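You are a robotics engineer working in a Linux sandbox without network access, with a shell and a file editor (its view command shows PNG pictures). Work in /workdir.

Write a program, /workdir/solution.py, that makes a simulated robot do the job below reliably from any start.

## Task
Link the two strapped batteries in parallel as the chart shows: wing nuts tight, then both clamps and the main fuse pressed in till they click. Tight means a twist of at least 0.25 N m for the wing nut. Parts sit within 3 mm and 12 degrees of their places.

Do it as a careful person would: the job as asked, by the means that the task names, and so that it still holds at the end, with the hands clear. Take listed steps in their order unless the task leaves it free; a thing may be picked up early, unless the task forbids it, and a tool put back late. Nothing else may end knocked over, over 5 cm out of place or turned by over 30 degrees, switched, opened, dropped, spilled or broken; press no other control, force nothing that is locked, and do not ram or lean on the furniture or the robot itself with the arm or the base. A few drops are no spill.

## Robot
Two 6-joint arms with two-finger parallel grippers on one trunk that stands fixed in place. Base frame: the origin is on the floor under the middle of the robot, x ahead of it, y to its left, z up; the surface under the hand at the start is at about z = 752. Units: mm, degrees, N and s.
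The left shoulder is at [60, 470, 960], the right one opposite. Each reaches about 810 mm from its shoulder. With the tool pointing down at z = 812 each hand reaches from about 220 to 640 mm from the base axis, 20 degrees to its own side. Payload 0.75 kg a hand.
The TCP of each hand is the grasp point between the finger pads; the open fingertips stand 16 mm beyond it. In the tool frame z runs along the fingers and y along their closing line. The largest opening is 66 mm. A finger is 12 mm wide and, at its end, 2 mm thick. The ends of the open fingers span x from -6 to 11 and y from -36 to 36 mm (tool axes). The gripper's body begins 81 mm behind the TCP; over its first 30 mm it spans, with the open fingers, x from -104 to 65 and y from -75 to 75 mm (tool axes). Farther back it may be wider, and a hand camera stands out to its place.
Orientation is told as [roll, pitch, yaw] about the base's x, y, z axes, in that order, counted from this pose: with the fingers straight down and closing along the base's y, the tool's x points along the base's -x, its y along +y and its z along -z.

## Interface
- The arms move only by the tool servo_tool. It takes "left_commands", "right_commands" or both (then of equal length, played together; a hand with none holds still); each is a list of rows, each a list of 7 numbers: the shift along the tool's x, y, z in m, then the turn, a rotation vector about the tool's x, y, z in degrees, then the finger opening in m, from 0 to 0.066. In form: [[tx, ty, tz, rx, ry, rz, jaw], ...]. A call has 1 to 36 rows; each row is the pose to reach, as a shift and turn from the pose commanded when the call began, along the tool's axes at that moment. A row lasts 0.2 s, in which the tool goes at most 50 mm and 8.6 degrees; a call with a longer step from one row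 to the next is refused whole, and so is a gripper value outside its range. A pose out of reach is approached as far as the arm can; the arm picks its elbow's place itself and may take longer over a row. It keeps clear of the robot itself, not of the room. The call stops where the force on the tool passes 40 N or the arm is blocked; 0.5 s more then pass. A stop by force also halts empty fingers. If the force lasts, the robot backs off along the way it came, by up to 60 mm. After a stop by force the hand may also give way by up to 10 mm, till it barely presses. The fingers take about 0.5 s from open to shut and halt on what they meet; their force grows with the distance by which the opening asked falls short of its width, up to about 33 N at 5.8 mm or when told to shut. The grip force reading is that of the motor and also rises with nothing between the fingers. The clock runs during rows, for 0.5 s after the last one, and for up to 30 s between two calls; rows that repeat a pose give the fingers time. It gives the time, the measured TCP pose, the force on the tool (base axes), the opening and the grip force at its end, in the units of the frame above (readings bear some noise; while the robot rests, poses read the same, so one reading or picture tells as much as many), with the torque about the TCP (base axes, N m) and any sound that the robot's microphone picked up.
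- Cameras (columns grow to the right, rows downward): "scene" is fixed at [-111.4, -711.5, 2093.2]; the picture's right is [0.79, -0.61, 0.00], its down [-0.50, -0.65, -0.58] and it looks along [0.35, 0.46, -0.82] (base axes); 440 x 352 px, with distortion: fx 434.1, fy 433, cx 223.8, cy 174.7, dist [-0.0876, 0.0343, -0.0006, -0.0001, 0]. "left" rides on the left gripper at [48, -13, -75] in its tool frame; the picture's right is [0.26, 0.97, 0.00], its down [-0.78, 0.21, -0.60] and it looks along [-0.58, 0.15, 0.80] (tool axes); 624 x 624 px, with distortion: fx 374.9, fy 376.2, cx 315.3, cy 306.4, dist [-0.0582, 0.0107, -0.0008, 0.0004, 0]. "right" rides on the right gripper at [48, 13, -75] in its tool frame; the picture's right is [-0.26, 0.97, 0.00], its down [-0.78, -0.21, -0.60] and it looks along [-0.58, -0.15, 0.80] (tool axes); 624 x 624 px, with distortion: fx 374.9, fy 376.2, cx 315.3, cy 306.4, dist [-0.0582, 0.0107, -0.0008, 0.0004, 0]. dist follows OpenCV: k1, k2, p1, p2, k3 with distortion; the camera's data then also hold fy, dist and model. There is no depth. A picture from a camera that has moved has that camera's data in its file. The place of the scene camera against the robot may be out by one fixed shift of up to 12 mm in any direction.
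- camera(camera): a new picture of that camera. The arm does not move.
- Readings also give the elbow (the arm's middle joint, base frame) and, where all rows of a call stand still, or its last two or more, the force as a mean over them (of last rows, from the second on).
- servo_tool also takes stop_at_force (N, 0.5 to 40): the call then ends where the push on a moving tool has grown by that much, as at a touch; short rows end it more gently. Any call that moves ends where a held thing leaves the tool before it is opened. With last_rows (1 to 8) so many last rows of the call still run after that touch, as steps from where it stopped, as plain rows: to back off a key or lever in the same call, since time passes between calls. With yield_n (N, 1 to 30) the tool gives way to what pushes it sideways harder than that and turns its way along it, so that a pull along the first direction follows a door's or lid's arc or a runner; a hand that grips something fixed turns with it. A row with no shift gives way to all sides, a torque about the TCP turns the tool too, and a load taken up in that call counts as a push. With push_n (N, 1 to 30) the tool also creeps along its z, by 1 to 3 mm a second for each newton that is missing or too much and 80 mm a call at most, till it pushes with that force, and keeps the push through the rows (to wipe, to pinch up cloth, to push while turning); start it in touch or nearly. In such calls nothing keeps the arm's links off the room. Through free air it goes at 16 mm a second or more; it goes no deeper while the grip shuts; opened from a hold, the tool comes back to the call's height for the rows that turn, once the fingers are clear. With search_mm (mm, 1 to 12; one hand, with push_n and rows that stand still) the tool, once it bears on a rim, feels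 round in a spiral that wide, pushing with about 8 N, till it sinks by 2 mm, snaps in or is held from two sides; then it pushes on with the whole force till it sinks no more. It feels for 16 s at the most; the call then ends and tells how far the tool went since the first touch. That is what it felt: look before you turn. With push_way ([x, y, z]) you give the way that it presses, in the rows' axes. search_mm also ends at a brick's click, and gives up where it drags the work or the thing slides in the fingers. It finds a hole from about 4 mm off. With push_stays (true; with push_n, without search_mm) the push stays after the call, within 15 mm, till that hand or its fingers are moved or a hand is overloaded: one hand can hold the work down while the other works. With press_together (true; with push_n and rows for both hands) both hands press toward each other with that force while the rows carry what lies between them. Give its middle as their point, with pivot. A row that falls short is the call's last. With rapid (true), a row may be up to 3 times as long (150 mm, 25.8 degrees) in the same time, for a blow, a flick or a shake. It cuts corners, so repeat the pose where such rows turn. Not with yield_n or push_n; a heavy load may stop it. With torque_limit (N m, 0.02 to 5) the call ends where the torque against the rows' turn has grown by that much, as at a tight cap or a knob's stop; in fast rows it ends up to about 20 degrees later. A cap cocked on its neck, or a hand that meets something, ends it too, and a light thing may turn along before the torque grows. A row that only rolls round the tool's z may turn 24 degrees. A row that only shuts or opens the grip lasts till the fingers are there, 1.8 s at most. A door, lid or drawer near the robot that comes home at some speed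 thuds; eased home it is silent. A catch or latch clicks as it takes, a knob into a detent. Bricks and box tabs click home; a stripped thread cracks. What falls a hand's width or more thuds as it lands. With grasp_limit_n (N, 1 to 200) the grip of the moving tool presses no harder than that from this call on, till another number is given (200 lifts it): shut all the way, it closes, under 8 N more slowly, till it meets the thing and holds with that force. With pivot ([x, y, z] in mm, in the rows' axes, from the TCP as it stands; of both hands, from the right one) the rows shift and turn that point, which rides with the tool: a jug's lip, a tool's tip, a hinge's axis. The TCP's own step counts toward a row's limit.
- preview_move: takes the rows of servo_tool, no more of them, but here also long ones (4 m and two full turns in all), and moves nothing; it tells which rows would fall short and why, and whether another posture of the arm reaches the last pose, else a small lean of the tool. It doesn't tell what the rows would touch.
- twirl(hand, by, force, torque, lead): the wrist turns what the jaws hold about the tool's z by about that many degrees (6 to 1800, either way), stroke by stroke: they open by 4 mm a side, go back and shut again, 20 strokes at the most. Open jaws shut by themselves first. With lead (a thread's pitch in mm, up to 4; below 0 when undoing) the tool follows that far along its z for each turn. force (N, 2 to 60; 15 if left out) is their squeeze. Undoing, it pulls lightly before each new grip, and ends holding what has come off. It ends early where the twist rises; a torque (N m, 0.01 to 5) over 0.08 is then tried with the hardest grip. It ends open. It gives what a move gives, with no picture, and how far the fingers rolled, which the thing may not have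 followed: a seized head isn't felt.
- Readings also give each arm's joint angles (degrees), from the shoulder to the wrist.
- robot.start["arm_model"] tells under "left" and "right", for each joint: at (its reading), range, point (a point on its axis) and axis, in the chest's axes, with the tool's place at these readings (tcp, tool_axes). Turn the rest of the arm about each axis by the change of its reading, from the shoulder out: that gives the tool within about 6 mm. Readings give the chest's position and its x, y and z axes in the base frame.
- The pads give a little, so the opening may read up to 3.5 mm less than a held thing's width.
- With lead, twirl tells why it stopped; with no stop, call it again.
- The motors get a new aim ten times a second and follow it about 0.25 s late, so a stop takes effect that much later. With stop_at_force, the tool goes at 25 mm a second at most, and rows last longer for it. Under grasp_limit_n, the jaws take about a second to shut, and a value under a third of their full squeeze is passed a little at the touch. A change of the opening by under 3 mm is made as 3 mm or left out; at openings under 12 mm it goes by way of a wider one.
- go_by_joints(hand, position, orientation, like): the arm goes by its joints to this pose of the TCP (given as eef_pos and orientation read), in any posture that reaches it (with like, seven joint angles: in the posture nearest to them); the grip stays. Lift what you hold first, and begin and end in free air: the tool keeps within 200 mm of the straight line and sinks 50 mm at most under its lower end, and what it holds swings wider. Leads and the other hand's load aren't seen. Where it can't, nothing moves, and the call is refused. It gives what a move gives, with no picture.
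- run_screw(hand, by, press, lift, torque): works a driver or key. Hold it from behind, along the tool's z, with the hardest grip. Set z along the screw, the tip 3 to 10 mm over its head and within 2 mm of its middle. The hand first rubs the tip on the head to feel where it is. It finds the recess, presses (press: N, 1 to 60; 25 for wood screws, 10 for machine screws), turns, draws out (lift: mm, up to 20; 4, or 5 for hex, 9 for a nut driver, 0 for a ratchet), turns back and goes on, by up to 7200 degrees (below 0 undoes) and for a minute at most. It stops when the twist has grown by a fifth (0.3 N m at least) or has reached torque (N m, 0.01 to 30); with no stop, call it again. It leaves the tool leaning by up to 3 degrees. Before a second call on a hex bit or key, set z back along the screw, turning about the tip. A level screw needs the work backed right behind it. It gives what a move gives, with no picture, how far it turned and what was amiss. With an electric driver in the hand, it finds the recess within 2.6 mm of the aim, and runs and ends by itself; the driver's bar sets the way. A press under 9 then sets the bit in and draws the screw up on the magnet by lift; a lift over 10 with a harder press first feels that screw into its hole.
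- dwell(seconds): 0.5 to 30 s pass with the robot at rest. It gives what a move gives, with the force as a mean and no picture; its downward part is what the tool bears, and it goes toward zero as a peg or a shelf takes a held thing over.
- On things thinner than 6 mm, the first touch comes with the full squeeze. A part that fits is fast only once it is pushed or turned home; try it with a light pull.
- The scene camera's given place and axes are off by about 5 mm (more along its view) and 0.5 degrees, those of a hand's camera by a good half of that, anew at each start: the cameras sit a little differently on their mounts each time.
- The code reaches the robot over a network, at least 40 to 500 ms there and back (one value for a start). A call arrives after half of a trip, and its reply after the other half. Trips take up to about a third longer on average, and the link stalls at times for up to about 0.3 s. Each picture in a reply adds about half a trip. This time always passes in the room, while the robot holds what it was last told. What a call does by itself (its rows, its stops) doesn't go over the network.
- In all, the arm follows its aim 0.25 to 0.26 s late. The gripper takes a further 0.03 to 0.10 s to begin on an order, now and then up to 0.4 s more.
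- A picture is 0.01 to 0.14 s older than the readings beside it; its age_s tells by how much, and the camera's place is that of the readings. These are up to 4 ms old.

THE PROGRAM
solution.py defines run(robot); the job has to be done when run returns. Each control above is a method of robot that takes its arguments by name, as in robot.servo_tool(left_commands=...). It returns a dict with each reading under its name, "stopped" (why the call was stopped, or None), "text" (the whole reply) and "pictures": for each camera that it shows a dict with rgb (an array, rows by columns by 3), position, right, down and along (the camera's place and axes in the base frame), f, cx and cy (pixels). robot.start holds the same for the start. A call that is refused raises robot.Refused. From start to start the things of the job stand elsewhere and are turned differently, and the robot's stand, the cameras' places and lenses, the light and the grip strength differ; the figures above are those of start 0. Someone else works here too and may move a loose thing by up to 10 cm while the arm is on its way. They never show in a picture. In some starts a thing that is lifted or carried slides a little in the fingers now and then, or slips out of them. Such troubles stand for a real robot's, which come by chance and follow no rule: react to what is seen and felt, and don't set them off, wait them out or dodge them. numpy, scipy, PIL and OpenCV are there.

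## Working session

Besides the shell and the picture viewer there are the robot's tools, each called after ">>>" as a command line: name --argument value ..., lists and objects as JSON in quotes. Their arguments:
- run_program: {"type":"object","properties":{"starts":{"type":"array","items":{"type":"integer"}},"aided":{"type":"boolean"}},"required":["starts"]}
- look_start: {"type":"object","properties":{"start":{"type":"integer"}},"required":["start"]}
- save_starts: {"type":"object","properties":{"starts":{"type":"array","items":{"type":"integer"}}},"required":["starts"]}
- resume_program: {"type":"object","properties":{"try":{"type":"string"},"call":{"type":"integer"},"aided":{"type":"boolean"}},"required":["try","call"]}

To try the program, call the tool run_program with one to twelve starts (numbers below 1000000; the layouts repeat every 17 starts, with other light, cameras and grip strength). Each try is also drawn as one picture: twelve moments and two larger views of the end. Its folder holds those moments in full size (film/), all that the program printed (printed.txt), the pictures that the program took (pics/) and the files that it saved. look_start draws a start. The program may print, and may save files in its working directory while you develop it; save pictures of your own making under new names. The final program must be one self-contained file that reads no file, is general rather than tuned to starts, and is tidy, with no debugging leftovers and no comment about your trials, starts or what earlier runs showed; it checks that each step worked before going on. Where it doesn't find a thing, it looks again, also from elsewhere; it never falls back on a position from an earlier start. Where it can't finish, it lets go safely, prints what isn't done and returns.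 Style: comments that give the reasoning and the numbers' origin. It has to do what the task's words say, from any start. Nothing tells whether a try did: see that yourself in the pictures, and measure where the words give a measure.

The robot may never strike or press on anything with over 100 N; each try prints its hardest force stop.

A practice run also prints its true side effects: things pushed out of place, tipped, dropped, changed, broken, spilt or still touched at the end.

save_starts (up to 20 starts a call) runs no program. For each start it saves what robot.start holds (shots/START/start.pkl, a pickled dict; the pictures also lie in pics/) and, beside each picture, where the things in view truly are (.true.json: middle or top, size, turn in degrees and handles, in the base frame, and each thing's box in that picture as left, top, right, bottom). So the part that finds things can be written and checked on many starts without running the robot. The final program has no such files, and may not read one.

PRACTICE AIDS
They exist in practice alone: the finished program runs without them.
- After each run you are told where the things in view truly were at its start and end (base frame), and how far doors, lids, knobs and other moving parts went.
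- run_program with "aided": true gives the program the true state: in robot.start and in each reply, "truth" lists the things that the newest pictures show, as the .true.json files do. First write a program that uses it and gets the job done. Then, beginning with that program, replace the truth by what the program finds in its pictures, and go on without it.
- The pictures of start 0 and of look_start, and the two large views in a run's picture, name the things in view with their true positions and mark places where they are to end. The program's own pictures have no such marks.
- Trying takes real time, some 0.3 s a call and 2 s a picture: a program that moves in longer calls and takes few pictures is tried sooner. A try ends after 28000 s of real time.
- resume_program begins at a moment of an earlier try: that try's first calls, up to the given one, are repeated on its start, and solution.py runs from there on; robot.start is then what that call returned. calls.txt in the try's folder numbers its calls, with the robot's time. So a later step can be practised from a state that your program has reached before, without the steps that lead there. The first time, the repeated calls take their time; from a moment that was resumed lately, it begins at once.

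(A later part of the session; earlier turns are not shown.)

```bash
cd /workdir; cat src/p8_nuts.py src/p9_job.py
```

```text
# ------------------------------------------------------------------ the wing nuts
# A nut rests 11 mm over the washer on the stud's tip and seats 6.5 turns (8 mm) lower. From there its
# twist grows by 0.024 N m a degree, so the 0.25 N m that are asked take 11 degrees.
# Angles of the wings and of the hand count clockwise, the way that tightens, from the shoulder's direction.

NUT_REST, NUT_SEAT = 11.0, 2.8
NUT_GRIP, NUT_PAD = Z * 19.5, np.array([3.5, 0.0, 10.0])        # the pads cover the wings' ends
NUT_JAW = NUT.width + NUT.play
FORK_JAW, FORK_ENTRY, FORK_ROLL = 26.0, 150.0, 103.0            # half a turn and 26 degrees of play
STROKE_JAW, STROKE_TILT, STROKE_CORNER = 36.0, 45.0, np.array([-2.0, 0.0, FINGER_TIP_Z])
WRENCH_TILT = 55.0


def rolled(tool, angle):
    return tool @ upright(0 * Z, angle)


def bearing(arm, point):
    return heading(point - shoulder(arm.hand))


def wing_angle(arm, nut, least):
    return (bearing(arm, nut[:3, 3]) - heading(nut[:3, 0]) - least) % 180 + least


class Nuts(Links):
    def nut_hold(self, arm, found, place):
        """The hold on a nut's wing tips that suits both where it lies and the stud."""
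        over = at(self.bank, place + Z * 17) + NUT_GRIP

        def hold(yaw, tilt):
            tool = aimed(NUT_GRIP, yaw, tilt, 0, NUT_PAD)
            poses = [found @ tool] + [aimed(over, bearing(arm, over) + swing, tilt, 0, NUT_PAD) for swing in (15, -15)]
            return Hold(tool, sum(self.strain(arm, one) for one in poses) + (tilt / 100) ** 2)
        return easiest(hold(yaw, tilt) for yaw in (90, -90) for tilt in range(0, 58, 3))

    def start_nut(self, arm, place):
        """Fetches a nut, feels it onto a stud and gives it the first turn under a light press."""
        held = self.fetch(arm, NUT, lambda found: self.nut_hold(arm, found, place))
        # The hand starts 15 degrees short of facing outward, to end as far beyond it.
        yaw = bearing(arm, at(self.bank, place)) + 15 + 90 * np.sign(held[1, 0])
        goal = upright(at(self.bank, place), yaw)
        self.travel(arm, self.within_reach(arm, shifted(goal, Z * 50) @ inv(held)), speed=25)
        held, _, _ = self.lower_onto(arm, NUT, held, goal, lambda view: upright(at(self.near(view, place), place), yaw),
                                     STUD_HEIGHT, NUT_REST + 1.2)
        note("engage from a", wing_angle(arm, arm.tool @ held, 0))
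        pressed, centre = shifted(arm.tool, -Z * 2), at(arm.tool, held[:3, 3])
        arm.go(*[turned_about(pressed, centre, -Z * angle) for angle in range(0, 31, 5)], free=False)
        arm.ease()
        nut = levelled(arm.tool @ held)
        self.let_go(arm, NUT.play, 20)
        return nut

    def see_nut(self, arm, nut, doubt=1.0):
        """The pose of a nut on a stud, turned any way and near where it last was."""
        view = self.look(arm)
        guesses = [upright(nut[:3, 3], yaw) for yaw in range(0, 180, 15)]
        fit = view.find(NUT.shape, guesses, spread(doubt, doubt, doubt, 1, 1, 5), 1)
        note("." if fit.share > 0.6 and doubt == 1 else "nut", round(fit.share, 2), int(fit.count), fit.pose[:3, 3] - nut[:3, 3], "h", at(inv(self.bank), fit.pose[:3, 3])[2], "a", wing_angle(arm, fit.pose, 0), "true", truth_a(arm, fit.pose))
        if fit.share < 0.4:
            raise Trouble("a wing nut is no longer on its stud")
        return levelled(fit.pose)

    # -------------------------------------------------------------- near studs

    def fork_down(self, arm, nut):
        """Runs a nut down and tightens it with the wrist's roll: the half-open fingers stand between the
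        wings like a fork, and open to roll back. Their tips keep 5 mm over the lug's barrel."""
        def fork(height):
            tip = np.r_[nut[:2, 3], self.bank[2, 3] + height]
            options = (aimed(tip, bearing(arm, tip), tilt, 0, Z * FINGER_TIP_Z) for tilt in range(0, 31, 2))
            return next(tool for tool in options if stretch(arm.hand, tool) < EASY_STRETCH - 5)
        self.move(arm, fork(48), jaw=NUT_JAW, speed=20)
        nut = self.see_nut(arm, nut, 2.0)
        self.move(arm, fork(48), fork(18), speed=8)
        arm.settle(fork(18), Z * FINGER_TIP_Z)
        note("fork", change_to(fork(18), arm.tool))
        base = arm.last
        start = wing_angle(arm, nut, FORK_ENTRY - FORK_ROLL) - FORK_ENTRY
        arm.roll(base, 0, start, NUT_JAW)
        for stroke in range(18):
            arm.grip(FORK_JAW)
            if arm.roll(base, start, FORK_ROLL, FORK_JAW, torque_limit=0.35):
                note("stopped", stroke, arm.joints, arm.torque, arm.opening)
                break
            arm.grip(NUT_JAW)
            start = -FORK_ROLL
            arm.roll(base, FORK_ROLL, start, NUT_JAW)
        arm.roll(arm.last, 0, -35, FORK_JAW)
        note("back", arm.joints, arm.torque)
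        stopped = arm.roll(arm.last, 0, 75, FORK_JAW, 5, torque_limit=0.5)
        note("tight", stopped, arm.joints, arm.torque, arm.force, arm.opening)
        arm.roll(arm.last, 0, -15, FORK_JAW)
        arm.grip(NUT_JAW)
        self.move(arm, shifted(arm.aim, Z * 30), speed=10)
        return self.see_nut(arm, shifted(nut, -Z * 8), 2.0)

    # -------------------------------------------------------------- far studs
    # They are only reached with the hand tilted far out, where it can't roll round the stud. There the
    # left finger pokes a wing outward and the right one sweeps the next across, a quarter turn each.

    def stroke_pose(self, arm, nut, finger, out, left, up):
        """The tool with the outer corner of one finger (1 left, -1 right) at a place beside the nut.
        Sideways it swings about the shoulder, so that only the first joint moves."""
        centre = nut[:3, 3]
        yaw, distance = bearing(arm, centre), norm((centre - shoulder(arm.hand))[:2])
        tool = aimed(centre + way(yaw) * out + Z * up, yaw, STROKE_TILT, 0, STROKE_CORNER)
        return turned_about(tool, shoulder(arm.hand), Z * np.degrees((left - finger * STROKE_JAW / 2) / (distance + out)))

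    def stroke(self, arm, nut, last, close):
        """Plays the stroke that suits the wings' angle. Gives its name."""
        # In a quick sideways move the soft first joint trails by this much.
        lag = 17 * (norm((nut[:3, 3] - shoulder(arm.hand))[:2]) / 660) ** 2
        angle = wing_angle(arm, nut, 48)
        if angle < 143:
            name, entry = "poke", (1, -20, 11.5, 17)
            path = (1, -13, 11.5, 13), (1, -3, 11.5, 13), (1, 14, 9 - 0.55 * lag, 13)
        else:
            name, entry = "sweep", (-1, 12 if angle < 190 else -9, -24, 15)
            path = ((-1, entry[1], -11, 15), (-1, -13, lag - 1, 15), (-1, -13, lag + 8, 15), (-1, -12, lag + 8, 15),
                    (-1, -4, 12 + 0.6 * lag, 15), (-1, -19, 12, 17), (1, -21, 11.5, 17), (1, -20, 11.5, 17))
        if last in (name, None) or angle > 190:
            entry = self.stroke_pose(arm, nut, *entry)
            above = self.within_reach(arm, shifted(entry, Z * 22))
            self.rise(arm, above[2, 3] - arm.tool[2, 3])
            self.move(arm, above, entry, jaw=STROKE_JAW, speed=12)
        # The arm is stiff outward: a poke that meets a seated nut has to stop at the touch.
        options = {"free": False, "stop_at_force": 22} if name == "poke" and close else {"free": name == "sweep"}
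        arm.go(*[self.stroke_pose(arm, nut, *point) for point in path], speed=9, **options)
        return name

    def wrench_pose(self, arm, nut, angle, limits):
        """The tool across the wings, turned by an angle: by a swing as far as the reach allows, then by
        a roll, which turns the line of the fingers by 0.8 of itself."""
        swing = np.clip(angle, *limits)
        yaw = bearing(arm, nut[:3, 3]) - swing
        tool = rolled(aimed(0 * Z, yaw, WRENCH_TILT), (angle - swing) / 0.8)
        return shifted(tool, at(nut, NUT_GRIP) + 5 * way(yaw) - at(tool, NUT_PAD))

    def wrench(self, arm, nut):
        """Shuts the fingers on the wings and swings the hand on. With the wings at 88 to 165 degrees to the
        hand, friction on their ends or the squeeze on their faces gives 0.5 N m or more."""
        def fits(swing):
            tool = self.wrench_pose(arm, nut, swing, (-90, 90))
            return stretch(arm.hand, tool) < 590 and self.gap(tool) > 4
        limits = [sense * next((swing for swing in range(15, 50, 2) if not fits(sense * (swing + 2))), 50)
                  for sense in (-1, 1)]
        least, most = limits[0] - 16, limits[1] + 32
        angle = wing_angle(arm, nut, least + 82)
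        start = np.clip(np.clip(angle - 120, limits[0], limits[1] - 20), angle - 160, angle - 92)
        start = np.clip(start, least, most)
        end = min(start + np.clip(angle - start - 75, 10, 30), most)
        note("wrench", limits, "a", angle, "from", start, "to", end)
        entry = self.wrench_pose(arm, nut, start, limits)
        above = self.within_reach(arm, shifted(entry, Z * 25))
        self.rise(arm, above[2, 3] - arm.tool[2, 3])
        self.move(arm, above, jaw=NUT_JAW + 4, speed=20)
        self.move(arm, entry, speed=8)
        arm.settle(entry, NUT_PAD, 1.5, 2)
        arm.grip(0)
        note("shut", arm.opening, change_to(entry, arm.tool), arm.force, arm.torque)
        arm.go(*[self.wrench_pose(arm, nut, step, limits) for step in np.linspace(start, end, 8)], spin=4, free=False)
        note("swung", arm.opening, change_to(arm.aim, arm.tool), arm.force, arm.torque)
        arm.grip(NUT_JAW + 4)
        self.move(arm, self.within_reach(arm, shifted(arm.aim, Z * 25)), speed=10)
        self.move(arm, self.stroke_pose(arm, nut, 1, -20, 18, 35), speed=20)

    def stroke_down(self, arm, nut):
        """Runs a nut down stroke by stroke, and wrenches it where a stroke falls short."""
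        def turned():
            nonlocal nut
            before, nut = nut, between(nut, self.see_nut(arm, nut), 1.0)
            return (heading(before[:3, 0]) - heading(nut[:3, 0]) + 35) % 180 - 35
        self.move(arm, self.stroke_pose(arm, nut, 1, -20, 18, 35), speed=15)
        nut = self.see_nut(arm, nut, 2.0)
        last, total = None, 0
        for _ in range(45):
            last = self.stroke(arm, nut, last, total > 1700)
            gain = turned()
            total += gain
            note(last if gain < 60 else '.', last, gain, total, wing_angle(arm, nut, 0))
            if gain < 8:
                last = None
                for _ in range(4):
                    self.wrench(arm, nut)
                    gain = turned()
                    note("gain", gain)
                    if gain < 6:
                        return nut
        raise Trouble("a wing nut would not run down")

    def fit_nut(self, arm, end):
        nut = self.start_nut(arm, stud(arm, end))
        nut = self.stroke_down(arm, nut) if end > 0 else self.fork_down(arm, nut)
        self.occupy(stud(arm, end), WING_TIP, NUT_SEAT + WING_TOP)
        self.park(arm)


# ------------------------------------------------------------------ the clamps, the fuse, the whole job

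CLAMP_GRIP, CLAMP_PAD = Z * 17.0, np.array([4.0, 0.0, 10.0])
FUSE_PAD = np.array([4.0, 0.0, 11.0])
FUSE_HOME = pose(Z * (CLIP_FLOOR + FUSE_RADIUS), turn(Z * 90))      # in the holder's frame
PUSHES = (16, 23, 30, 30)                                           # N; the task gives up to 30 for push fits


class Job(Nuts):
    done = 0

    def press_home(self, arm, snapped):
        """Presses a held part harder and harder till it is heard to snap in."""
        along = arm.straight_down()
        for force in PUSHES:
            if not snapped:
                snapped = arm.press(force, along)
                note("press", force, along, arm.force, arm.tool[:3, 3], arm.opening)
        arm.ease(along)
        note("eased", arm.force, arm.tool[:3, 3])
        return snapped

    def fit_clamp(self, arm, colour, end):
        """Presses a clamp on while still holding it: its cable is twisted and would cock a loose one."""
        clamp, place = CLAMPS[colour], np.array([end * POST_X, arm.side * TERMINAL_Y, 0.0])
        yaw = 90 * arm.side                                         # the short cable leaves toward its own side
        goal = upright(at(self.bank, place), yaw)

        def choose(found):
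            def hold(yaw, tilt):
                tool = aimed(CLAMP_GRIP, yaw, tilt, 0, CLAMP_PAD)
                strain = self.strain(arm, found @ tool) + self.strain(arm, shifted(goal, Z * 25) @ tool)
                return Hold(tool, strain + (tilt / 60) ** 2 + ((yaw - 180) / 60) ** 2)
            return easiest(hold(yaw, tilt) for yaw in range(150, 211, 15) for tilt in range(0, 50, 3))
        held = self.fetch(arm, clamp, choose)
        over = self.within_reach(arm, shifted(goal, Z * 45) @ inv(held))
        self.move(arm, self.within_reach(arm, shifted(arm.aim, Z * (over[2, 3] - arm.aim[2, 3]))), over, speed=20)
        held, goal, snapped = self.lower_onto(arm, clamp, held, goal,
                                              lambda view: upright(at(self.near(view, place), place), yaw),
                                              POST_HEIGHT, 9)
        snapped = self.press_home(arm, snapped)
        self.let_go(arm, height=25)
        fit = self.look(arm).find(clamp.shape, [shifted(goal, Z * 2)], spread(2, 2, 2, 3, 3, 6))
        note("clamp", snapped, fit.share, change_to(goal, fit.pose))
        if not snapped:
            raise Trouble(f"the {clamp.name} did not click")
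        self.occupy(place, CAP_RADIUS, CAP_HEIGHT)
        self.park(arm)

    def fuse_hold(self, arm, found, goal, leans=(0,)):
        """The hold across the fuse's middle. Being round, it may be laid down with the hand leaning."""
        def hold(yaw, tilt):
            tool = aimed(0 * Z, yaw, tilt, 0, FUSE_PAD)
            laid = min(self.strain(arm, goal @ pose(Z * 15, turn(Z * end) @ turn(X * lean)) @ tool) + (lean / 60) ** 2
                       for end in (0, 180) for lean in leans)
            return Hold(tool, self.strain(arm, found @ tool) + laid + (tilt / 80) ** 2)
        return easiest(hold(yaw, tilt) for yaw in (0, 180) for tilt in range(0, 46, 5))

    def fuse_goal(self, arm, held, goal, leans=(0,)):
        """The turn of the fuse, end for end and about its axis, at which the arm lays it most easily."""
        options = [(lean, goal @ pose(0 * Z, turn(Z * end) @ turn(X * lean))) for end in (0, 180) for lean in leans]
        return min(options, key=lambda one: self.strain(arm, shifted(one[1], Z * 15) @ inv(held)) + (one[0] / 60) ** 2)[1]

    def pass_fuse(self):
        """The fuse lies out of the right arm's reach, so the left one lays it on the flat of a battery."""
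        arm = self.left
        spot = self.bank @ upright((-92, -48 * np.sign(self.bank[1, 3]), FUSE_RADIUS - 2), 90)
        held = self.fetch(arm, FUSE, lambda found: self.fuse_hold(arm, found, spot))
        spot = self.fuse_goal(arm, held, spot)
        self.travel(arm, self.within_reach(arm, shifted(spot, Z * 45) @ inv(held)), speed=25)
        held = self.still_held(arm, FUSE, self.look(arm), held)
        self.move(arm, shifted(spot, Z * 5) @ inv(held), speed=8)
        arm.press(3)
        arm.ease()
        note("laid", change_to(spot, arm.tool @ held), arm.force)
        self.let_go(arm)
        self.park(arm)
        return spot

    def find_holder(self, arm):
        for found in self.sightings(arm, HOLDER, lambda found: Hold(None, 0)):
            self.travel(arm, self.within_reach(arm, aimed(at(found, Z * 90), bearing(arm, found[:3, 3]), 25)))
            found = self.find_again(arm, HOLDER, found)
            if found is not None:
                return found
        raise Trouble("the fuse holder was not found")

    def fit_fuse(self):
        arm, leans = self.right, range(-40, 41, 5)
        holder = self.find_holder(arm)
        self.park(arm)
        spot = self.pass_fuse()
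        held = self.pick(arm, FUSE, spot, lambda found: self.fuse_hold(arm, found, holder @ FUSE_HOME, leans))
        seat = inv(holder) @ self.fuse_goal(arm, held, holder @ FUSE_HOME, leans)
        note("seat", turn_of(seat[:3, :3] @ FUSE_HOME[:3, :3].T))

        def locate(view):
            fit = view.find(HOLDER.shape, [holder], spread(2.5, 2.5, 2.5, 0.5, 0.5, 1.5))
            note("holder", fit.share, fit.count, change_to(holder, fit.pose))
            return (fit.pose if fit.share > 0.4 else holder) @ seat
        self.travel(arm, self.within_reach(arm, shifted(holder @ seat, Z * 50) @ inv(held)), speed=25)
        held, goal, snapped = self.lower_onto(arm, FUSE, held, holder @ seat, locate, 13, 4.5)
        snapped = self.press_home(arm, snapped)
        self.let_go(arm, 7, 30)
        fit = self.look(arm).find(FUSE.shape, [goal], spread(2, 2, 2, 3, 3, 3))
        note("fuse", snapped, fit.share, change_to(goal, fit.pose))
        if not snapped:
            raise Trouble("the fuse did not click")
        self.park(arm)

    def clear(self):
        """Frees both hands and takes them out of the way."""
        for arm in (self.left, self.right):
            if arm in self.sources or norm(change_to(arm.tool, self.park_pose(arm))) > 40:
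                try:
                    self.put_back(arm)
                    self.park(arm)
                except Trouble as trouble:
                    print(f"The {arm.hand} hand is not clear: {trouble}.")

    def do(self):
        left, right = self.left, self.right
        steps = [("finding the batteries", self.calibrate),
                 ("the red link on the right + stud", self.first_ring, right, RED, -1),
                 ("the red link on the left + stud", self.second_ring, left, RED, -1),
                 ("the black link on the left - stud", self.first_ring, left, DARK, 1),
                 ("the black link on the right - stud", self.second_ring, right, DARK, 1),
                 ("the nut on the right - stud", self.fit_nut, right, 1),
                 ("the nut on the right + stud", self.fit_nut, right, -1),
                 ("the nut on the left - stud", self.fit_nut, left, 1),
                 ("the nut on the left + stud", self.fit_nut, left, -1),
                 ("the red clamp", self.fit_clamp, right, RED, -1),
                 ("the black clamp", self.fit_clamp, left, DARK, 1),
                 ("the fuse", self.fit_fuse)]
        while self.done < len(steps):
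            name, step, *arguments = steps[self.done]
            for _ in range(3):
                try:
                    note("==", name)
                    step(*arguments)
                    break
                except Trouble as trouble:
                    print(f"Trouble with {name}: {trouble}.")
                    self.clear()
            else:
                print("Not done: " + "; ".join(step[0] for step in steps[self.done:]) + ".")
                return
            self.done += 1
        print("All done.")


def run(robot):
    Job(robot).do()
```

```bash
cd /workdir; cat dev/use.sh dev/s.sh dev/o.sh dev/harness.py dev/lib.py dev/show.py dev/t11.py; cat dev/layouts.py; ls runs | tail -12; ls dev
```

```text
#!/bin/bash
# use.sh EXP [RUN CALL]
R=None; [ -n "$2" ] && R="'$(basename $(ls -d /workdir/runs/$2*))'"
cat > /workdir/solution.py <<F
import sys; sys.path.insert(0,'/workdir/dev')
from harness import *
$(cat /workdir/dev/$1.py)
def run(robot): launch(robot,main,$R,${3:-0})
F
#!/bin/bash
# short summary of runs
for R in /workdir/runs/${1}*; do echo "## $(basename $R) $(tail -1 $R/out.txt)"; grep -i 'trouble\|Not done\|All done\|Error\|REFUSED\|not taken\|thud\|left the tool\|blocked\|out of reach\|passed its limit\|not clear\|crack' $R/out.txt | cut -c1-${2:-150} | head -${3:-12}; done
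#!/bin/bash
R=$(ls -d /workdir/runs/${1}*|tail -1); echo $R; cut -c1-${2:-230} $R/out.txt | awk '{$1=$1};1' | grep -v '^File\|^\^\|^~' | head -${3:-70}
import builtins,time,traceback,copyreg,io
from lib import *
import lib
class Proxy:
    def __init__(s,robot,n):
        s.strict=False;s._r=robot;s.n=n;s.start=robot.start;s.Refused=robot.Refused;s.log=[];s.job=None;s.truth=robot.start.get('truth');s.rec('start',None,robot.start)
    def rec(s,name,args,rep):
        r={k:v for k,v in rep.items() if k!='pictures'}
        r['pictures']={c:{k:v for k,v in p.items() if k!='rgb'} for c,p in rep.get('pictures',{}).items()}
        for c,p in rep.get('pictures',{}).items(): cv2.imwrite(f'im_{s.n:03d}_{c}.png',p['rgb'][...,::-1])
        s.log.append((s.n,name,args,r));s.truth=rep.get('truth') or s.truth
        with open('log2.pkl','ab') as f: pickle.dump(s.log[-1],f)
    def save(s):
        if s.job is None: return
        class Pk(pickle.Pickler):
            def persistent_id(p,o):
                if o is s: return 'robot'
                if isinstance(o,Picture) or (isinstance(o,np.ndarray) and o.size>50000): return 'none'
        with open('states.pkl','ab') as f:
            b=io.BytesIO();Pk(b).dump(s.job);pickle.dump((s.n,b.getvalue()),f)
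    def __getattr__(s,name):
        def f(**a):
            s.save()
            try: rep=getattr(s._r,name)(**a)
            except s.Refused as e: print('REFUSED',name,e);raise
            s.n+=1;s.rec(name,a,rep)
            extra=[l for l in rep['text'].split('\n') if not l.startswith(('left_','right_','time','chest','left joints','right joints','taken','stops so far'))]
            if extra: print('  <',name,' | '.join(extra))
            if s.strict and name=='servo_tool' and (rep.get('stopped') and not ('stop_at_force' in a or 'torque_limit' in a or 'search_mm' in a) or 'out of reach' in rep['text']): raise RuntimeError('strict')
            return rep
        return f
    def things(s,name): return [t for t in s.truth if t['name']==name]
def records(path):
    with open(path,'rb') as f:
        while True:
            try: yield pickle.load(f)
            except EOFError: return
def loadstate(run,call,robot=None):
    class Up(pickle.Unpickler):
        def persistent_load(p,i): return robot if i=='robot' else None
    return Up(io.BytesIO([b for n,b in records(run+'/states.pkl') if n==call][-1])).load()
def launch(robot,main,run=None,call=0):
    out=open('out.txt','w');P=builtins.print;t0=time.time()
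    r=Proxy(robot,call)
    def pr(*a,**k): P(f'[{r.n} t{r.job.rig.reply["time"] if r.job else 0:.0f}]',*a,file=out,flush=True)
    builtins.print=pr
    try:
        r.job=loadstate('/workdir/runs/'+run,call,r) if run else Job(r)
        r.job.__class__=Job
        main(r.job,r)
    except Exception: P(traceback.format_exc(),file=out,flush=True);P('EXCEPTION')
    finally: r.save();pr('real',round(time.time()-t0));builtins.print=P
def views(run,calls=None):
    """rebuild Views of a run from its saved states"""
    run=sorted(glob.glob(f'/workdir/runs/{run}*'))[0];St=dict(records(run+'/states.pkl'))
    class Up(pickle.Unpickler):
        def persistent_load(p,i): return None
    for n,name,a,r in records(run+'/log2.pkl'):
        if name=='camera' and a['camera']!='scene' and (calls is None or n in calls):
            job=Up(io.BytesIO(St[n-1])).load();h=a['camera'];arm=getattr(job.rig,h)
            v=View({**r['pictures'][h],'rgb':cv2.imread(f'{run}/im_{n:03d}_{h}.png')[...,::-1]},job.rig.calibration,h,arm.joints,arm.opening)
            v.n=n;v.job=job;v.truth=r.get('truth');v.opening=arm.opening;yield v
import sys,pickle,glob,json,os
sys.path.insert(0,'/workdir/dev')
for _f in sorted(glob.glob('/workdir/src/p[0-9]*.py'),key=lambda f:int(os.path.basename(f)[1:].split('_')[0])): exec(compile(open(_f).read(),_f,'exec'))
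from mont import mont
np.set_printoptions(linewidth=200,suppress=True,precision=2)
CAM=dict(f=374.9,fy=376.2,cx=315.3,cy=306.4,dist=[-0.0582,0.0107,-0.0008,0.0004,0])
def mkpic(bgr): return Picture({**CAM,'rgb':bgr[...,::-1]})
def draw(pic,items,centre=None,half=80,scale=3,gamma=.75):
    im=(255*(pic.rgb[...,::-1]/255.)**gamma).astype(np.uint8)
    if centre is None: c=np.array([312,312]);half=312
    else: c=np.round(centre).astype(int)
    o=c-half;M=np.array([[scale,0,-o[0]*scale],[0,scale,-o[1]*scale]],float);n=int(2*half*scale)
    im=cv2.warpAffine(im,M,(n,n),flags=cv2.INTER_CUBIC if scale>1 else cv2.INTER_AREA)
    for sh,fr in items:
        _,_,px,nm,kd=pic.outline(sh,fr)
        if not len(px): continue
        off,w=pic.edges(px,nm,kd,2)
        for p,a,b in zip(px,off,w): cv2.circle(im,tuple(np.round((p-o)*scale*16).astype(int)),16 if scale>1.5 else 8,(0,255,0) if abs(a)<1 and b>.2 else (255,0,255),-1,cv2.LINE_AA,4)
    return cv2.rotate(im,cv2.ROTATE_180)
def fit_geometry(build,g0,views,prior,reaches=(8,5,3,2,2),gs=None,verbose=True):
    """views: list of [pic, frame(shape->cam)]; prior: per-view 6 sigmas; fits dict g and frames"""
    keys=list(g0);g=np.array([g0[k] for k in keys],float);G0=g.copy();F0=[v[1].copy() for v in views];n=len(g)
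    gs=np.array([(gs or {}).get(k,5.) for k in keys])
    for reach in reaches:
        sh=build(dict(zip(keys,g)));alt=[]
        for k in range(n):
            for e in(1e-3,-1e-3):
                s2=build(dict(zip(keys,g+e*np.eye(n)[k])))
                if len(s2.samples(np.ones(3)*99)[0])==len(sh.samples(np.ones(3)*99)[0]): break
            alt.append((s2,e))
        rows=[]
        for pic,fr in views:
            idx,P,px,nm,kd=pic.outline(sh,fr)
            if len(idx)==0: rows.append((np.zeros((0,n)),np.zeros((0,6)),np.zeros(0),np.zeros(0)));continue
            off,w=pic.edges(px,nm,kd,reach);eye=inv(fr)[:3,3]
            Jg=np.array([((pic.pixels(at(fr,s2.samples(eye)[0][idx]))-px)*nm).sum(1)/e for s2,e in alt]).T.reshape(len(idx),n);Jg[abs(Jg)>50]=0
            Jv=np.array([((pic.pixels(at(nudged(fr,1e-3*d),P))-px)*nm).sum(1)/1e-3 for d in np.eye(6)]).T
            rows.append((Jg,Jv,off,w))
        dx=np.zeros(n+6*len(views))
        for it in range(6):
            H=np.zeros((len(dx),)*2);b=np.zeros(len(dx));H[:n,:n]=np.diag(gs**-2.);b[:n]=(G0-g)/gs**2;rs=[]
            for i,(Jg,Jv,off,w) in enumerate(rows):
                ix=np.r_[:n,n+6*i:n+6*i+6];J=np.c_[Jg,Jv];r=off-J@dx[ix];ww=w/(1+(r/(reach/4 if it else reach))**2)/.7**2;rs+=list(r[w>.3])
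                H[np.ix_(ix,ix)]+=J.T@(J*ww[:,None]);b[ix]+=J.T@(ww*off)
                W=prior(i,views[i][1]) if callable(prior) else np.diag(np.array(prior,float)**-2)
                H[np.ix_(ix[n:],ix[n:])]+=W;b[ix[n:]]+=W@change_to(views[i][1],F0[i])
            dx=np.linalg.solve(H,b)
        g+=dx[:n]
        for i,v in enumerate(views): v[1]=nudged(v[1],dx[n+6*i:n+6*i+6])
    sd=np.sqrt(np.diag(inv(H)))[:n]
    if verbose: print('med|r|',np.median(np.abs(rs)).round(2),' '.join(f'{k}={a:.2f}({s:.2f})' for k,a,s in zip(keys,g,sd)))
    return dict(zip(keys,g))
def loadlog(run):
    """list of dict(k,hand,bgr,read,data,tool,mount)"""
    from base0 import rpy
    L=pickle.load(open(run+'/log.pkl','rb'));V=[]
    for k,(n,a,r) in enumerate(L):
        if 'left_eef_pos' in r: last=r
        for h in HANDS:
            if h in r.get('pictures',{}):
                c=r['pictures'][h];tool=pose(last[h+'_eef_pos'],rpy(*last[h+'_orientation']))
                cam=pose(c['position'],Rotation.from_matrix(np.array([c['right'],c['down'],c['along']]).T).as_matrix())
                V.append(dict(k=k,hand=h,file=f'{run}/im_{k:03d}_{h}.png',read=last,data=c,tool=tool,cam=cam,mount=inv(tool)@cam,jaw=last[h+'_gripper_width'],truth=r.get('truth')))
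    return V
def note(*a): a[0]=="." or print(*[np.round(x,2) if isinstance(x,(float,np.floating)) else x for x in a])
np.set_printoptions(legacy='1.25')
Job=[globals()[n] for n in('Job','Nuts','Links','Bench') if n in globals()][0]
def truth_a(arm,p):
    r=arm.rig.robot
    try:
        t=min(r.things('wing nut'),key=lambda t:norm(np.array(t['centre'])-p[:3,3]));return round((bearing(arm,p[:3,3])-t['yaw'])%180),t['centre'][2],t['tilt']
    except Exception: return None
# show.py RUN [calls...] [-c u,v,half] [-s scale] [-n cols]
import sys,glob,cv2,numpy as np; sys.path.insert(0,'/workdir/dev')
from mont import mont
a=sys.argv[1:];o={}
while len(a)>2 and a[-2] in('-c','-s','-n'): o[a[-2]]=a[-1];a=a[:-2]
run=sorted(glob.glob('/workdir/runs/*'))[-1] if a[0]=='last' else glob.glob(f'/workdir/runs/{a[0]}*')[0]
F=sorted(glob.glob(run+'/im_*.png'),key=lambda f:int(f.split('im_')[1].split('_')[0]))
num=lambda f:int(f.split('im_')[1].split('_')[0])
if a[1:]:
    S=set()
    for x in a[1:]: S|=set(range(int(x.split('-')[0]),int(x.split('-')[-1])+1))
    F=[f for f in F if num(f) in S]
ims=[]
for f in F:
    im=cv2.imread(f);im=(255*(im/255.)**.75).astype(np.uint8)
    if 'scene' not in f:
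        im=cv2.rotate(im,cv2.ROTATE_180)
        if '-c' in o: u,v,h=map(int,o['-c'].split(','));im=im[max(0,v-h):v+h,max(0,u-h):u+h]
    ims.append(im)
mont(ims,int(o.get('-n',min(4,len(ims)))),'/workdir/view/a.png',float(o.get('-s',.6)),[f.split('im_')[1][:-4] for f in F])
from harness import *
run=sorted(glob.glob(f'/workdir/runs/{sys.argv[1]}*'))[0];h=sys.argv[2]
S=set()
for x in sys.argv[3:]: S|=set(range(int(x.split('-')[0]),int(x.split('-')[-1])+1))
for n,name,a,r in records(run+'/log2.pkl'):
    if n in S and name!='camera':
        rows=a.get(h+'_commands');l=np.array(rows[-1]) if rows else None
        print(n,name[:5],{k:v for k,v in a.items() if k not in(h+'_commands','push_way')},'' if l is None else (len(rows),(read_pose(r,h)[:3,:3]@l[:3]*1000).round(1).tolist(),round(l[6]*1000)),r[h+'_eef_pos'],r[h+'_contact_force'],r[h+'_gripper_width'],r['stopped'] or '')
from lib import *
BANKS=pickle.load(open('/workdir/dev/banks.pkl','rb'))
def things(s):
    out=[]
    for f in glob.glob(f'/workdir/shots/{s}/pics/*.true.json'):
        t=json.load(open(f));t=t if isinstance(t,list) else t.get('things',t)
        for x in t:
            if not any(x['name']==y['name'] and norm(np.array(x['centre'])-y['centre'])<5 for y in out): out.append(x)
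    return out
def fake(s):
    st=pickle.load(open(f'/workdir/shots/{s}/start.pkl','rb'))
    class R: start=st
    j=Job(R);j.rig.calibration.state[24:28]=BANKS[s];return j
if __name__=='__main__':
  for s in range(17):
    T=things(s);b=BANKS[s]
    def f(n): return ' '.join('(%d,%d,%d)'%(t['centre'][0],t['centre'][1],t.get('yaw',0)) for t in T if t['name']==n)
    print(s,'B(%d,%d)'%tuple(b[:2]),'RL',f('red ring lug'),'BL',f('black ring lug'),'N',f('wing nut'),'RC',f('red push-on clamp'),'BC',f('black push-on clamp'),'F',f('main fuse'))
  print({t['name'] for s in range(17) for t in things(s)})
040_start14
040_start16
040_start2
041_start0
042_start0
043_start0
044_start0
045_start0
046_start11
046_start14
046_start15
046_start2
__pycache__
all.py
ba.py
banks.pkl
banks.py
base0.py
cam0.py
e1.py
e10.py
e11.py
e12.py
e13.py
e14.py
e15.py
e16.py
e17.py
e18.py
e19.py
e2.py
e20.py
e21.py
e22.py
e23.py
e24.py
e25.py
e26.py
e27.py
e28.py
e29.py
e3.py
e4.py
e5.py
e6.py
e7.py
e8.py
e9.py
fit1.py
fr.py
fr2.py
fr3.py
fr4.py
fr5.py
fr6.py
g_batt.pkl
g_batt.py
g_fing.py
g_parts.py
g_parts2.py
harness.py
jl.py
kin0.py
layouts.py
lib.py
mont.py
o.sh
ortho.py
s.sh
sfm.py
show.py
t10.py
t11.py
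t2.py
t3.py
t4.py
t5.py
t6.py
t7.py
t8.py
t9.py
t_first.py
use.sh
wrench.py
x.py
```

```bash
cd /workdir; ls runs/046_start14 | grep -v '^im_' ; cut -c1-200 runs/046_start14/out.txt | awk '{$1=$1};1' | head -170
```

```text
calls.txt
film
film.png
log2.pkl
out.txt
pics
printed.txt
solution.py
states.pkl
[0 t0] == finding the batteries
[13 t13] first 0.89 311.67
[25 t30] calibrated left 4 [-0.01 0.04 -0.14 5.38 -1.9 1.39] [-1.23 -1.32 2.77 -0.18 -0.38 -0.29] [466.06 102.97 922.25]
[29 t36] first 0.81 255.51
[41 t52] calibrated right 4 [-0.18 -0.12 0.35 -1.32 0.24 2.71] [ 0.01 -0.65 -2.46 -0.06 -0.06 0.19] [473.32 112.3 923.01]
[42 t56] == the red link on the right + stud
[45 t58] scan red lug [(0.69, array([ 377., -371.])), (0.6, array([ 336., -173.])), (0.22, array([ 663., -202.])), (0.02, array([ 624., -359.]))]
[48 t66] again red lug 15 [(0.72, array([ 0.1, 2.2, -2.1, 0.4, 0.5, -0.1])), (0.31, array([-9.3, 10. , 1. , -0.2, -0.2, -4.4]))]
[51 t70] take 0.66 77.63 [ 0.58 -0.42 1.27 0.42 0.27 0.04]
[54 t73] at grasp [ 0.75 0.02 0.77 0.28 -0.56 -0. ] [ 11.4 27.1 120.2 26.3 44. -141.4] [ 3.2 -2.3 10.4]
[58 t77] held 0.75 73 [-1.98 -0.22 -1.64 1.66 1.54 1.84] 12.9
[62 t86] held 0.78 75 [-0.31 -0.23 -0.75 -0.12 2.69 -0.4 ] 12.9
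[62 t86] near 0.69 59 [ 1.05 -0.78 1.09]
[62 t86] ring [ 0.61 1.57 21.68] [-2.05 -1.01 0.37] [ 56.1 38.1 53.6 18.9 76.5 -60.4] 564.36
[69 t93] held 0.78 73 [ 0.04 0.02 -0.25 -0.31 0.3 -0.03] 12.9
[69 t93] near 0.57 42 [ 0.95 -1.45 1.58]
[69 t93] ring [-0.06 1.66 10.05] [-0.11 -0.12 -0.07] [ 55.4 36.7 58.7 21.3 71.6 -62.3] 553.96
[74 t98] ring left 0.71 83.47 [0.36 0.12 1.53]
[75 t102] == the red link on the left + stud
[78 t108] second 0.4 29.61 [-29.29 2.84 -3.22 0.75 -0.84 3.52]
[81 t111] second 0.21 15.04 [-22.97 7.65 1.15 -0.9 -0.75 0.58]
[84 t114] second 0.81 96.54 [ 31.3 -23.43 -1.23 -0.93 -3.84 -18.2 ]
[87 t118] take 0.76 89.52 [ 0.31 -0.31 0.05 0.01 -0.56 -1.03]
[89 t120] at grasp [-0.14 -0.95 -0.09 0.13 0.01 -0.28] [ 43.6 18.5 88.8 -2.8 75.2 -106.3] [ 0.7 -1.1 2.3]
[93 t124] held 0.7 64 [-0.36 0.47 -0.54 -3.05 0.32 0.06] 12.9
[96 t127] held 0.74 68 [-0.01 0.06 -0.06 -0.88 0.11 0.12] 12.9
[96 t127] near 0.47 35 [1.25 0.54 0.38]
[96 t127] ring [ 2.36 -1.53 21.71] [-0.37 -0.95 -0.74] [ 45.9 9.9 96.9 -1.4 77.4 -77.1] 444.72
[103 t134] held 0.72 66 [-0.02 -0.02 -0.28 -0.36 0.91 -0.18] 12.9
[103 t134] near 0.47 32 [ 1.67 0.46 -0.48]
[103 t134] ring [ 0.79 -0.27 10.23] [ 0.43 -0.72 0.08] [ 45.5 10.8 98. -0.7 76.2 -77. ] 440.73
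[108 t139] ring left 0.8 93.82 [ 1.46 -0.44 2.99]
[109 t143] == the black link on the left - stud
[112 t146] scan black lug [(0.89, array([304., 592.])), (0.72, array([338., 392.])), (0.43, array([638., 721.])), (0.0, array([631., 416.]))]
[115 t152] again black lug 15 [(0.34, array([ 1.3, -0.6, 2.5, 0.7, 0. , 0.1])), (0.13, array([ 5. , -5.6, 1.9, -0.7, -0.3, 0.2]))]
[115 t152] again black lug 130 [(0.13, array([ 5. , -5.6, 1.9, -0.7, -0.3, 0.2])), (-0.51, array([ 75.8, -125. , -8.5, -0.2, -0.1, 162.7]))]
[118 t159] scan black lug [(0.96, array([304., 591.])), (0.71, array([338., 393.])), (0.55, array([653., 298.])), (0.41, array([638., 388.]))]
[121 t165] again black lug 15 [(0.55, array([ 1.6, -0.2, -0.1, 0.5, -0.1, 0.4]))]
[124 t169] take 0.77 90.63 [0.12 0.56 1.1 0.38 0.11 0.01]
[126 t171] at grasp [ 0.96 -0.25 -0.11 -0.02 0.3 -0.37] [ -41.5 22.4 137.8 50.4 39.3 -147.1] [-2.4 -1.3 1.3]
[130 t175] held 0.84 64 [-0.29 0.33 -0.64 -0.3 0.35 -0.2 ] 10.6
[134 t184] held 0.81 60 [ 0.1 -0.01 -0.39 0.34 0.22 0.11] 10.6
[134 t184] near 0.91 30 [-0.21 1.38 0.71]
[134 t184] ring [ 2.52 0.8 23.59] [-4.7 -1.66 0.14] [ 18.8 42.5 50.2 25.8 69.3 -62.1] 571.4
[138 t189] held 0.78 58 [ 0.01 -0.06 -0.19 0.29 0.16 -0.14] 10.6
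[138 t189] near 0.48 17 [-0.76 2.21 1.63]
[138 t189] ring [0.89 0.65 8.3 ] [-4.79 -1.36 -0.15] [ 18.9 42.6 53.1 26.7 66.7 -64. ] 566.04
[143 t194] ring left 0.56 66.54 [0.29 0.92 1.15]
[144 t198] == the black link on the right - stud
[147 t203] second 0.48 47.71 [-0.62 -0.48 0.56 -4.6 -0.01 0.98]
[150 t206] take 0.57 66.02 [ 1.51 1.41 -1.02 -1.86 0.33 1.03]
[152 t209] at grasp [-0.1 0.61 -0.91 0.62 -0.54 -0.06] [ 41.9 53.7 40.4 12.2 35.9 -24.5] [-0.3 0.2 2.3]
[156 t212] held 0.82 68 [-1.77 -0.08 -0.6 3.87 1.85 -3.78] 10.6
[159 t215] held 0.81 66 [0.11 0.02 0.09 0.02 0.01 0.02] 10.6
[159 t215] near 0.63 85 [-0.52 0.77 -1.9 ]
[159 t215] ring [-10.04 -1.04 21.72] [ 8.74 -4.78 0.44] [ 36.1 52.8 45.2 52.4 31.1 -61.9] 578.63
[166 t222] held 0.75 61 [-0.05 -0.15 0.09 -0.43 -0.13 -0.33] 10.6
[166 t222] near 0.57 42 [-1.13 -0.01 -1.32]
[166 t222] ring [0.68 1.24 8.64] [ 8.95 -4.99 0.53] [ 35.8 56.1 41.3 51.7 31.4 -61.1] 584.7
[171 t227] ring left 0.67 78.19 [0.01 0.26 1.94]
[172 t231] == the nut on the right - stud
[175 t234] scan wing nut [(0.32, array([304., -95.])), (0.22, array([ 243., -275.])), (0.21, array([293., -93.])), (0.06, array([ 524., -203.]))]
[178 t237] scan wing nut [(0.66, array([ 388., -157.])), (0.6, array([ 449., -178.])), (0.12, array([311., -94.])), (-0.06, array([ 531., -200.]))]
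[181 t245] again wing nut 15 [(0.38, array([ 1.7, 2. , -1.2, 0.8, -1.2, -3.4]))]
[181 t245] again wing nut 130 [(0.38, array([ 1.7, 1.9, -1.2, 0.6, -0.8, -2.6])), (-0.23, array([ 27.3, 53.8, 2.5, 0.4, -1.5, -19.6]))]
[184 t249] again wing nut 15 [(0.2, array([ 1.1, 1.6, -0.9, 0.8, -0.8, -2.8]))]
[184 t249] again wing nut 130 [(0.15, array([-59.5, 22.1, 0.2, 0.1, -0.8, 7.9])), (-0.16, array([ 88.4, 81.4, -0.2, 1.2, -2. , -16.5]))]
[187 t255] scan wing nut [(0.5, array([ 386., -157.])), (0.33, array([ 519., -493.])), (0.25, array([ 318., -781.])), (0.2, array([ 242., -325.]))]
[190 t262] again wing nut 15 [(0.4, array([ 3.2, 1.6, -1.1, 0.5, -0.2, -0.9]))]
[190 t262] again wing nut 130 [(-0.07, array([ 3.8, 7. , -3.6, -2.5, -0.6, 6.9])), (-0.22, array([ 30.2, 57.6, 1.4, 1.7, -0.7, -17.9]))]
[193 t269] scan wing nut [(0.36, array([ 609., -622.])), (0.36, array([ 609., -644.])), (0.26, array([ 608., -677.])), (0.11, array([ 608., -592.]))]
[196 t273] scan wing nut [(0.39, array([ 610., -569.])), (0.18, array([545., -96.])), (0.12, array([ 608., -585.])), (0.03, array([ 550., -195.]))]
[199 t278] scan wing nut [(0.6, array([ 448., -179.])), (0.51, array([ 243., -154.])), (0.48, array([ 388., -157.])), (0.35, array([ 243., -136.]))]
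[202 t285] again wing nut 15 [(0.44, array([ 1.7, 1.7, -2.3, 0.5, 0. , 0.5]))]
[202 t285] again wing nut 130 [(0.47, array([-58.6, 21.8, -1.1, -0.4, -0.3, 11. ])), (0.44, array([ 1.7, 1.7, -2.3, 0.5, 0. , 0.5]))]
[205 t289] again wing nut 15 [(0.28, array([-0.3, 1.8, -1.1, 0.8, -0.9, -2.6]))]
[205 t289] again wing nut 130 [(-0.12, array([ 26.5, 54.2, 3.4, -2.7, -0.8, 151.2])), (-0.19, array([ 6.3, 62.8, -2.3, 0.7, 1.1, -0.9]))]
[208 t292] again wing nut 15 [(0.28, array([ 1.7, 2.1, -1.2, 0.8, -0.9, -3. ]))]
[208 t292] again wing nut 130 [(-0.26, array([ 15.9, 54.4, 3.5, 0.7, 1.2, -21.8])), (-0.32, array([-87.7, 69.9, 3.9, 0.5, 0.2, 24.2]))]
[209 t292] < servo_tool right hand out of reach, approached as far as the arm can: row 8 (row 8: joint 6 at its end (1 is at the shoulder); short by 4.0 mm and 3.0 degrees)
[211 t298] again wing nut 15 []
[211 t298] again wing nut 130 [(0.19, array([133.1, -8.2, 8.3, 1.3, 2.3, -70.5]))]
[212 t298] < servo_tool right hand out of reach, approached as far as the arm can: row 4 (row 4: the arm can't take that pose from this posture; short by 18.0 mm and 5.0 degrees)
[214 t301] scan wing nut [(0.76, array([ 450., -176.])), (0.64, array([ 389., -154.])), (0.34, array([461., -95.])), (0.31, array([401., -94.]))]
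[217 t306] again wing nut 15 []
[217 t306] again wing nut 130 [(-0.25, array([ 10.8, 78.7, 0.4, -2.5, -0.2, 151.3])), (-0.34, array([33.4, 79.2, 7.4, 1.8, 1.2, 75.7]))]
[220 t310] again wing nut 15 [(0.12, array([-0.5, 1. , -1.2, -1.5, 1. , 2.4]))]
[220 t310] again wing nut 130 [(0.12, array([-0.5, 1. , -1.2, -1.5, 1. , 2.4])), (-0.25, array([ 7.1, 22.9, -2.2, -0.5, 2. , 96. ]))]
[223 t317] scan wing nut [(0.62, array([ 388., -157.])), (0.45, array([ 459., -176.])), (0.38, array([298., -94.])), (0.11, array([306., -88.]))]
[226 t324] again wing nut 15 [(0.18, array([ 2. , 2.3, -0.5, 0.6, -0.6, -2. ]))]
[226 t324] again wing nut 130 [(-0.05, array([ 35.6, 57.1, 2.9, -0. , 2.3, -17.5])), (-0.28, array([ 8.4, 67.8, 3.5, 0.3, 0. , 33.1]))]
[229 t328] again wing nut 15 []
[229 t328] again wing nut 130 [(0.36, array([-68.4, 19.6, -0.1, -0.3, -0.1, 7.6])), (-0.24, array([-75.8, 26.2, -3.3, 2.2, -1.3, 64.2]))]
[232 t334] scan wing nut [(0.5, array([ 386., -157.])), (0.23, array([ 242., -335.])), (0.2, array([ 519., -502.])), (0.2, array([ 520., -491.]))]
[235 t341] again wing nut 15 [(0.48, array([ 3.3, 1.8, -0.8, 0.6, -0.6, -1.6]))]
[238 t344] take 0.69 123.44 [-0.04 -0.29 0.48 0.16 0.29 -0.43]
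[239 t346] at grasp [-0.27 0.2 0.28 -0.03 0.12 0.08] [ 21.4 45.6 101.1 72.4 62.5 -144.5] [-3.1 -1.2 1.8]
[243 t350] held 0.73 98 [-0.98 0.02 0.95 -1.17 -0.49 -0.93] 36.9
[247 t357] held 0.71 104 [ 1.5 0.03 0.7 0.07 -0.27 0.3 ] 36.9
[247 t357] near 0.55 66 [-0.86 0.04 -1.77]
[253 t364] held 0.71 96 [ 0.29 0.12 -0.3 -0.07 0.81 0.53] 36.9
[253 t364] lowered wing nut {} [1.01 1.16 9.86] [ 0.47 0.16 -0.85] [-3.9 -4. 8.8]
[253 t364] engage from a 75.9
[262 t376] nut 0.74 136 [-2.04 -0.82 -0.31] h 8.41 a 107.94 true (105, 944.0, 0)
[267 t382] poke poke 41.37 41.37 149.33
[285 t412] poke poke 14.45 501.11 69.08
[298 t433] sweep sweep 9.07 665.53 53.49
[309 t451] sweep sweep 24.35 856.74 64.71
[327 t481] sweep sweep 47.99 1353.34 21.3
[332 t489] sweep sweep 11.56 1364.9 32.86
[337 t497] sweep sweep 23.72 1388.62 56.57
[354 t525] sweep sweep 35.75 1755.06 63.02
[360 t536] sweep sweep 44.86 1890.88 18.84
[365 t544] sweep sweep 37.26 1928.14 56.11
[371 t555] sweep sweep 50.86 2080.83 28.8
[376 t563] sweep sweep 29.64 2110.47 58.44
[377 t563] < servo_tool stopped in row 5 (right hand): the force on the tool changed by as much as was asked; the commanded pose now lies on the row's line, as far along as the tool got
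[379 t567] poke poke 31.54 2142.01 89.97
[382 t571] < servo_tool stopped in row 5 (right hand): the force on the tool changed by as much as was asked; the commanded pose now lies on the row's line, as far along as the tool got
[384 t574] poke poke -0.32 2141.69 89.63
[384 t574] wrench [-21, 21] a 89.63 from -21.0 to 9.0
[390 t582] shut 33.8 [-0.79 2.23 2.63 0.04 -0.29 0.05] [-2.8 -2.6 1.3] [-0.02 0.25 0.28]
[391 t586] swung 35.3 [ 0.29 0.88 2.53 0.06 -0.7 0.42] [-1.6 -3.4 0. ] [ 0.19 -0.03 0.61]
[396 t590] gain 21.41
[396 t590] wrench [-21, 21] a 111.04 from -8.96 to 21.04
[401 t596] shut 31.2 [-1.14 0.99 -0.44 -0.33 -0.12 0.27] [-1.8 -1.4 0.9] [0.02 0.08 0.37]
[402 t600] swung 36.1 [ 1.38 0.71 0.45 -0.07 -0.46 0.95] [ 0. -3.6 -0.4] [-0.02 -0.1 0.48]
[407 t605] gain -0.88
[408 t609] == the nut on the right + stud
[411 t612] scan wing nut [(0.3, array([295., -95.])), (0.23, array([ 243., -264.])), (0.2, array([310., -94.])), (0.17, array([ 227., -238.]))]
[414 t616] scan wing nut [(0.43, array([ 448., -180.])), (0.38, array([ 459., -177.])), (0.31, array([305., -94.])), (0.31, array([293., -94.]))]
[417 t622] again wing nut 15 [(0.73, array([ 2.9, 2. , -2. , -0.1, -1.4, -168. ]))]
[420 t624] take 0.65 117.75 [-0.12 0.29 0.52 -0.45 0.36 0.06]
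[423 t628] at grasp [-0.14 0.41 0.32 -0.25 0.19 0.1 ] [ 41.3 45.9 76.4 -10.4 64.4 122. ] [-0.9 -1.5 0.8]
[427 t632] held 0.69 107 [ 0.16 -0.25 -0.41 0.12 0.05 -0.53] 36.9
[431 t641] held 0.79 123 [-0.06 -0.05 0.04 -0.04 -0.62 -0.74] 36.9
[431 t641] near 0.73 139 [ 0.26 -0.56 0.12]
[438 t649] held 0.8 123 [ 0.22 0.11 0.09 -0.52 0.92 -0.26] 36.9
[438 t649] lowered wing nut {} [ 0.42 0.47 10.77] [ 0.72 0.04 -0. ] [0.8 0.9 8. ]
[438 t649] engage from a 74.99
[446 t659] nut 0.83 150 [-0.1 -0.75 0.43] h 10.99 a 105.89 true (105, 944.0, 0)
[450 t664] fork [ 0.63 -0.79 -1.11 -0.08 -0.33 -0.06]
[501 t750] < servo_tool stopped in row 5 (right hand): the torque grew by the amount asked; the commanded pose is now the measured one
[501 t752] stopped 12 [ 60.5 39.2 51.2 0.8 82.2 -25.5] [-0.06 0.01 -0.02] 25.8
[502 t753] back [ 60.5 39.2 51.2 1. 82. -60.5] [-0.06 -0.03 -0.09]
[503 t753] < servo_tool stopped in row 13 (right hand): the torque grew by the amount asked; the commanded pose is now the measured one
[503 t756] tight stopped in row 13 (right hand): the torque grew by the amount asked; the commanded pose is now the measured one [ 60.6 39.2 51.1 0.7 82. -12.9] [ 0.08 -0.02 -0.01] [ 0.1 -2.8 0
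[508 t760] nut 0.79 148 [ 0.24 -0.27 1.16] h 4.15 a 118.06 true (117, 937.0, 0)
[509 t764] == the nut on the left - stud
[512 t767] scan wing nut [(0.77, array([429., 470.])), (0.64, array([486., 418.])), (0.45, array([600., 299.])), (0.27, array([248., 335.]))]
[515 t773] again wing nut 15 [(0.67, array([ 1.5, -1.5, 0.5, 0.1, 0.4, -178.9]))]
[518 t776] take 0.72 130.16 [-0.06 -0.05 0.11 0.31 0.05 0.01]
[521 t779] at grasp [ 0.11 -0.78 -0.42 0.39 0.47 0.34] [ 14.5 28.9 114.9 -39.9 48.1 123.3] [-3.7 1.5 0.9]
[525 t783] held 0.82 126 [-0.05 -0.34 0.3 -0.02 -0.56 0.05] 36.9
[529 t791] held 0.75 115 [ 0.26 -0.01 -0.2 -0.17 0.13 -0.41] 36.9
[529 t791] near 0.46 25 [-0.61 -0.1 -0.06]
[533 t796] held 0.81 124 [ 0.12 -0. 0.13 0.41 0.14 0.51] 36.9
[533 t796] lowered wing nut {} [ 0.19 -0.02 10.33] [-0.02 -0.31 -1.09] [-3.8 2.6 8. ]
[533 t796] engage from a 76.04
[540 t805] nut 0.75 134 [ 0.22 0.02 -0.79] h 9.41 a 105.43 true (105, 944.0, 0)
[545 t811] poke poke 49.13 49.13 154.55
[553 t824] sweep sweep 27.22 138.72 64.17
[561 t834] poke poke 22.92 228.19 153.63
[567 t844] poke poke 15.59 327.95 73.39
[583 t866] poke poke 29.15 585.98 151.4
[589 t875] poke poke 20.94 687.74 73.19
[594 t882] poke poke 46.06 733.8 119.25
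[599 t888] poke poke 33.11 766.91 152.34
[611 t907] poke poke 22.18 1048.62 74.08
[616 t914] poke poke 58.18 1106.8 132.26
```

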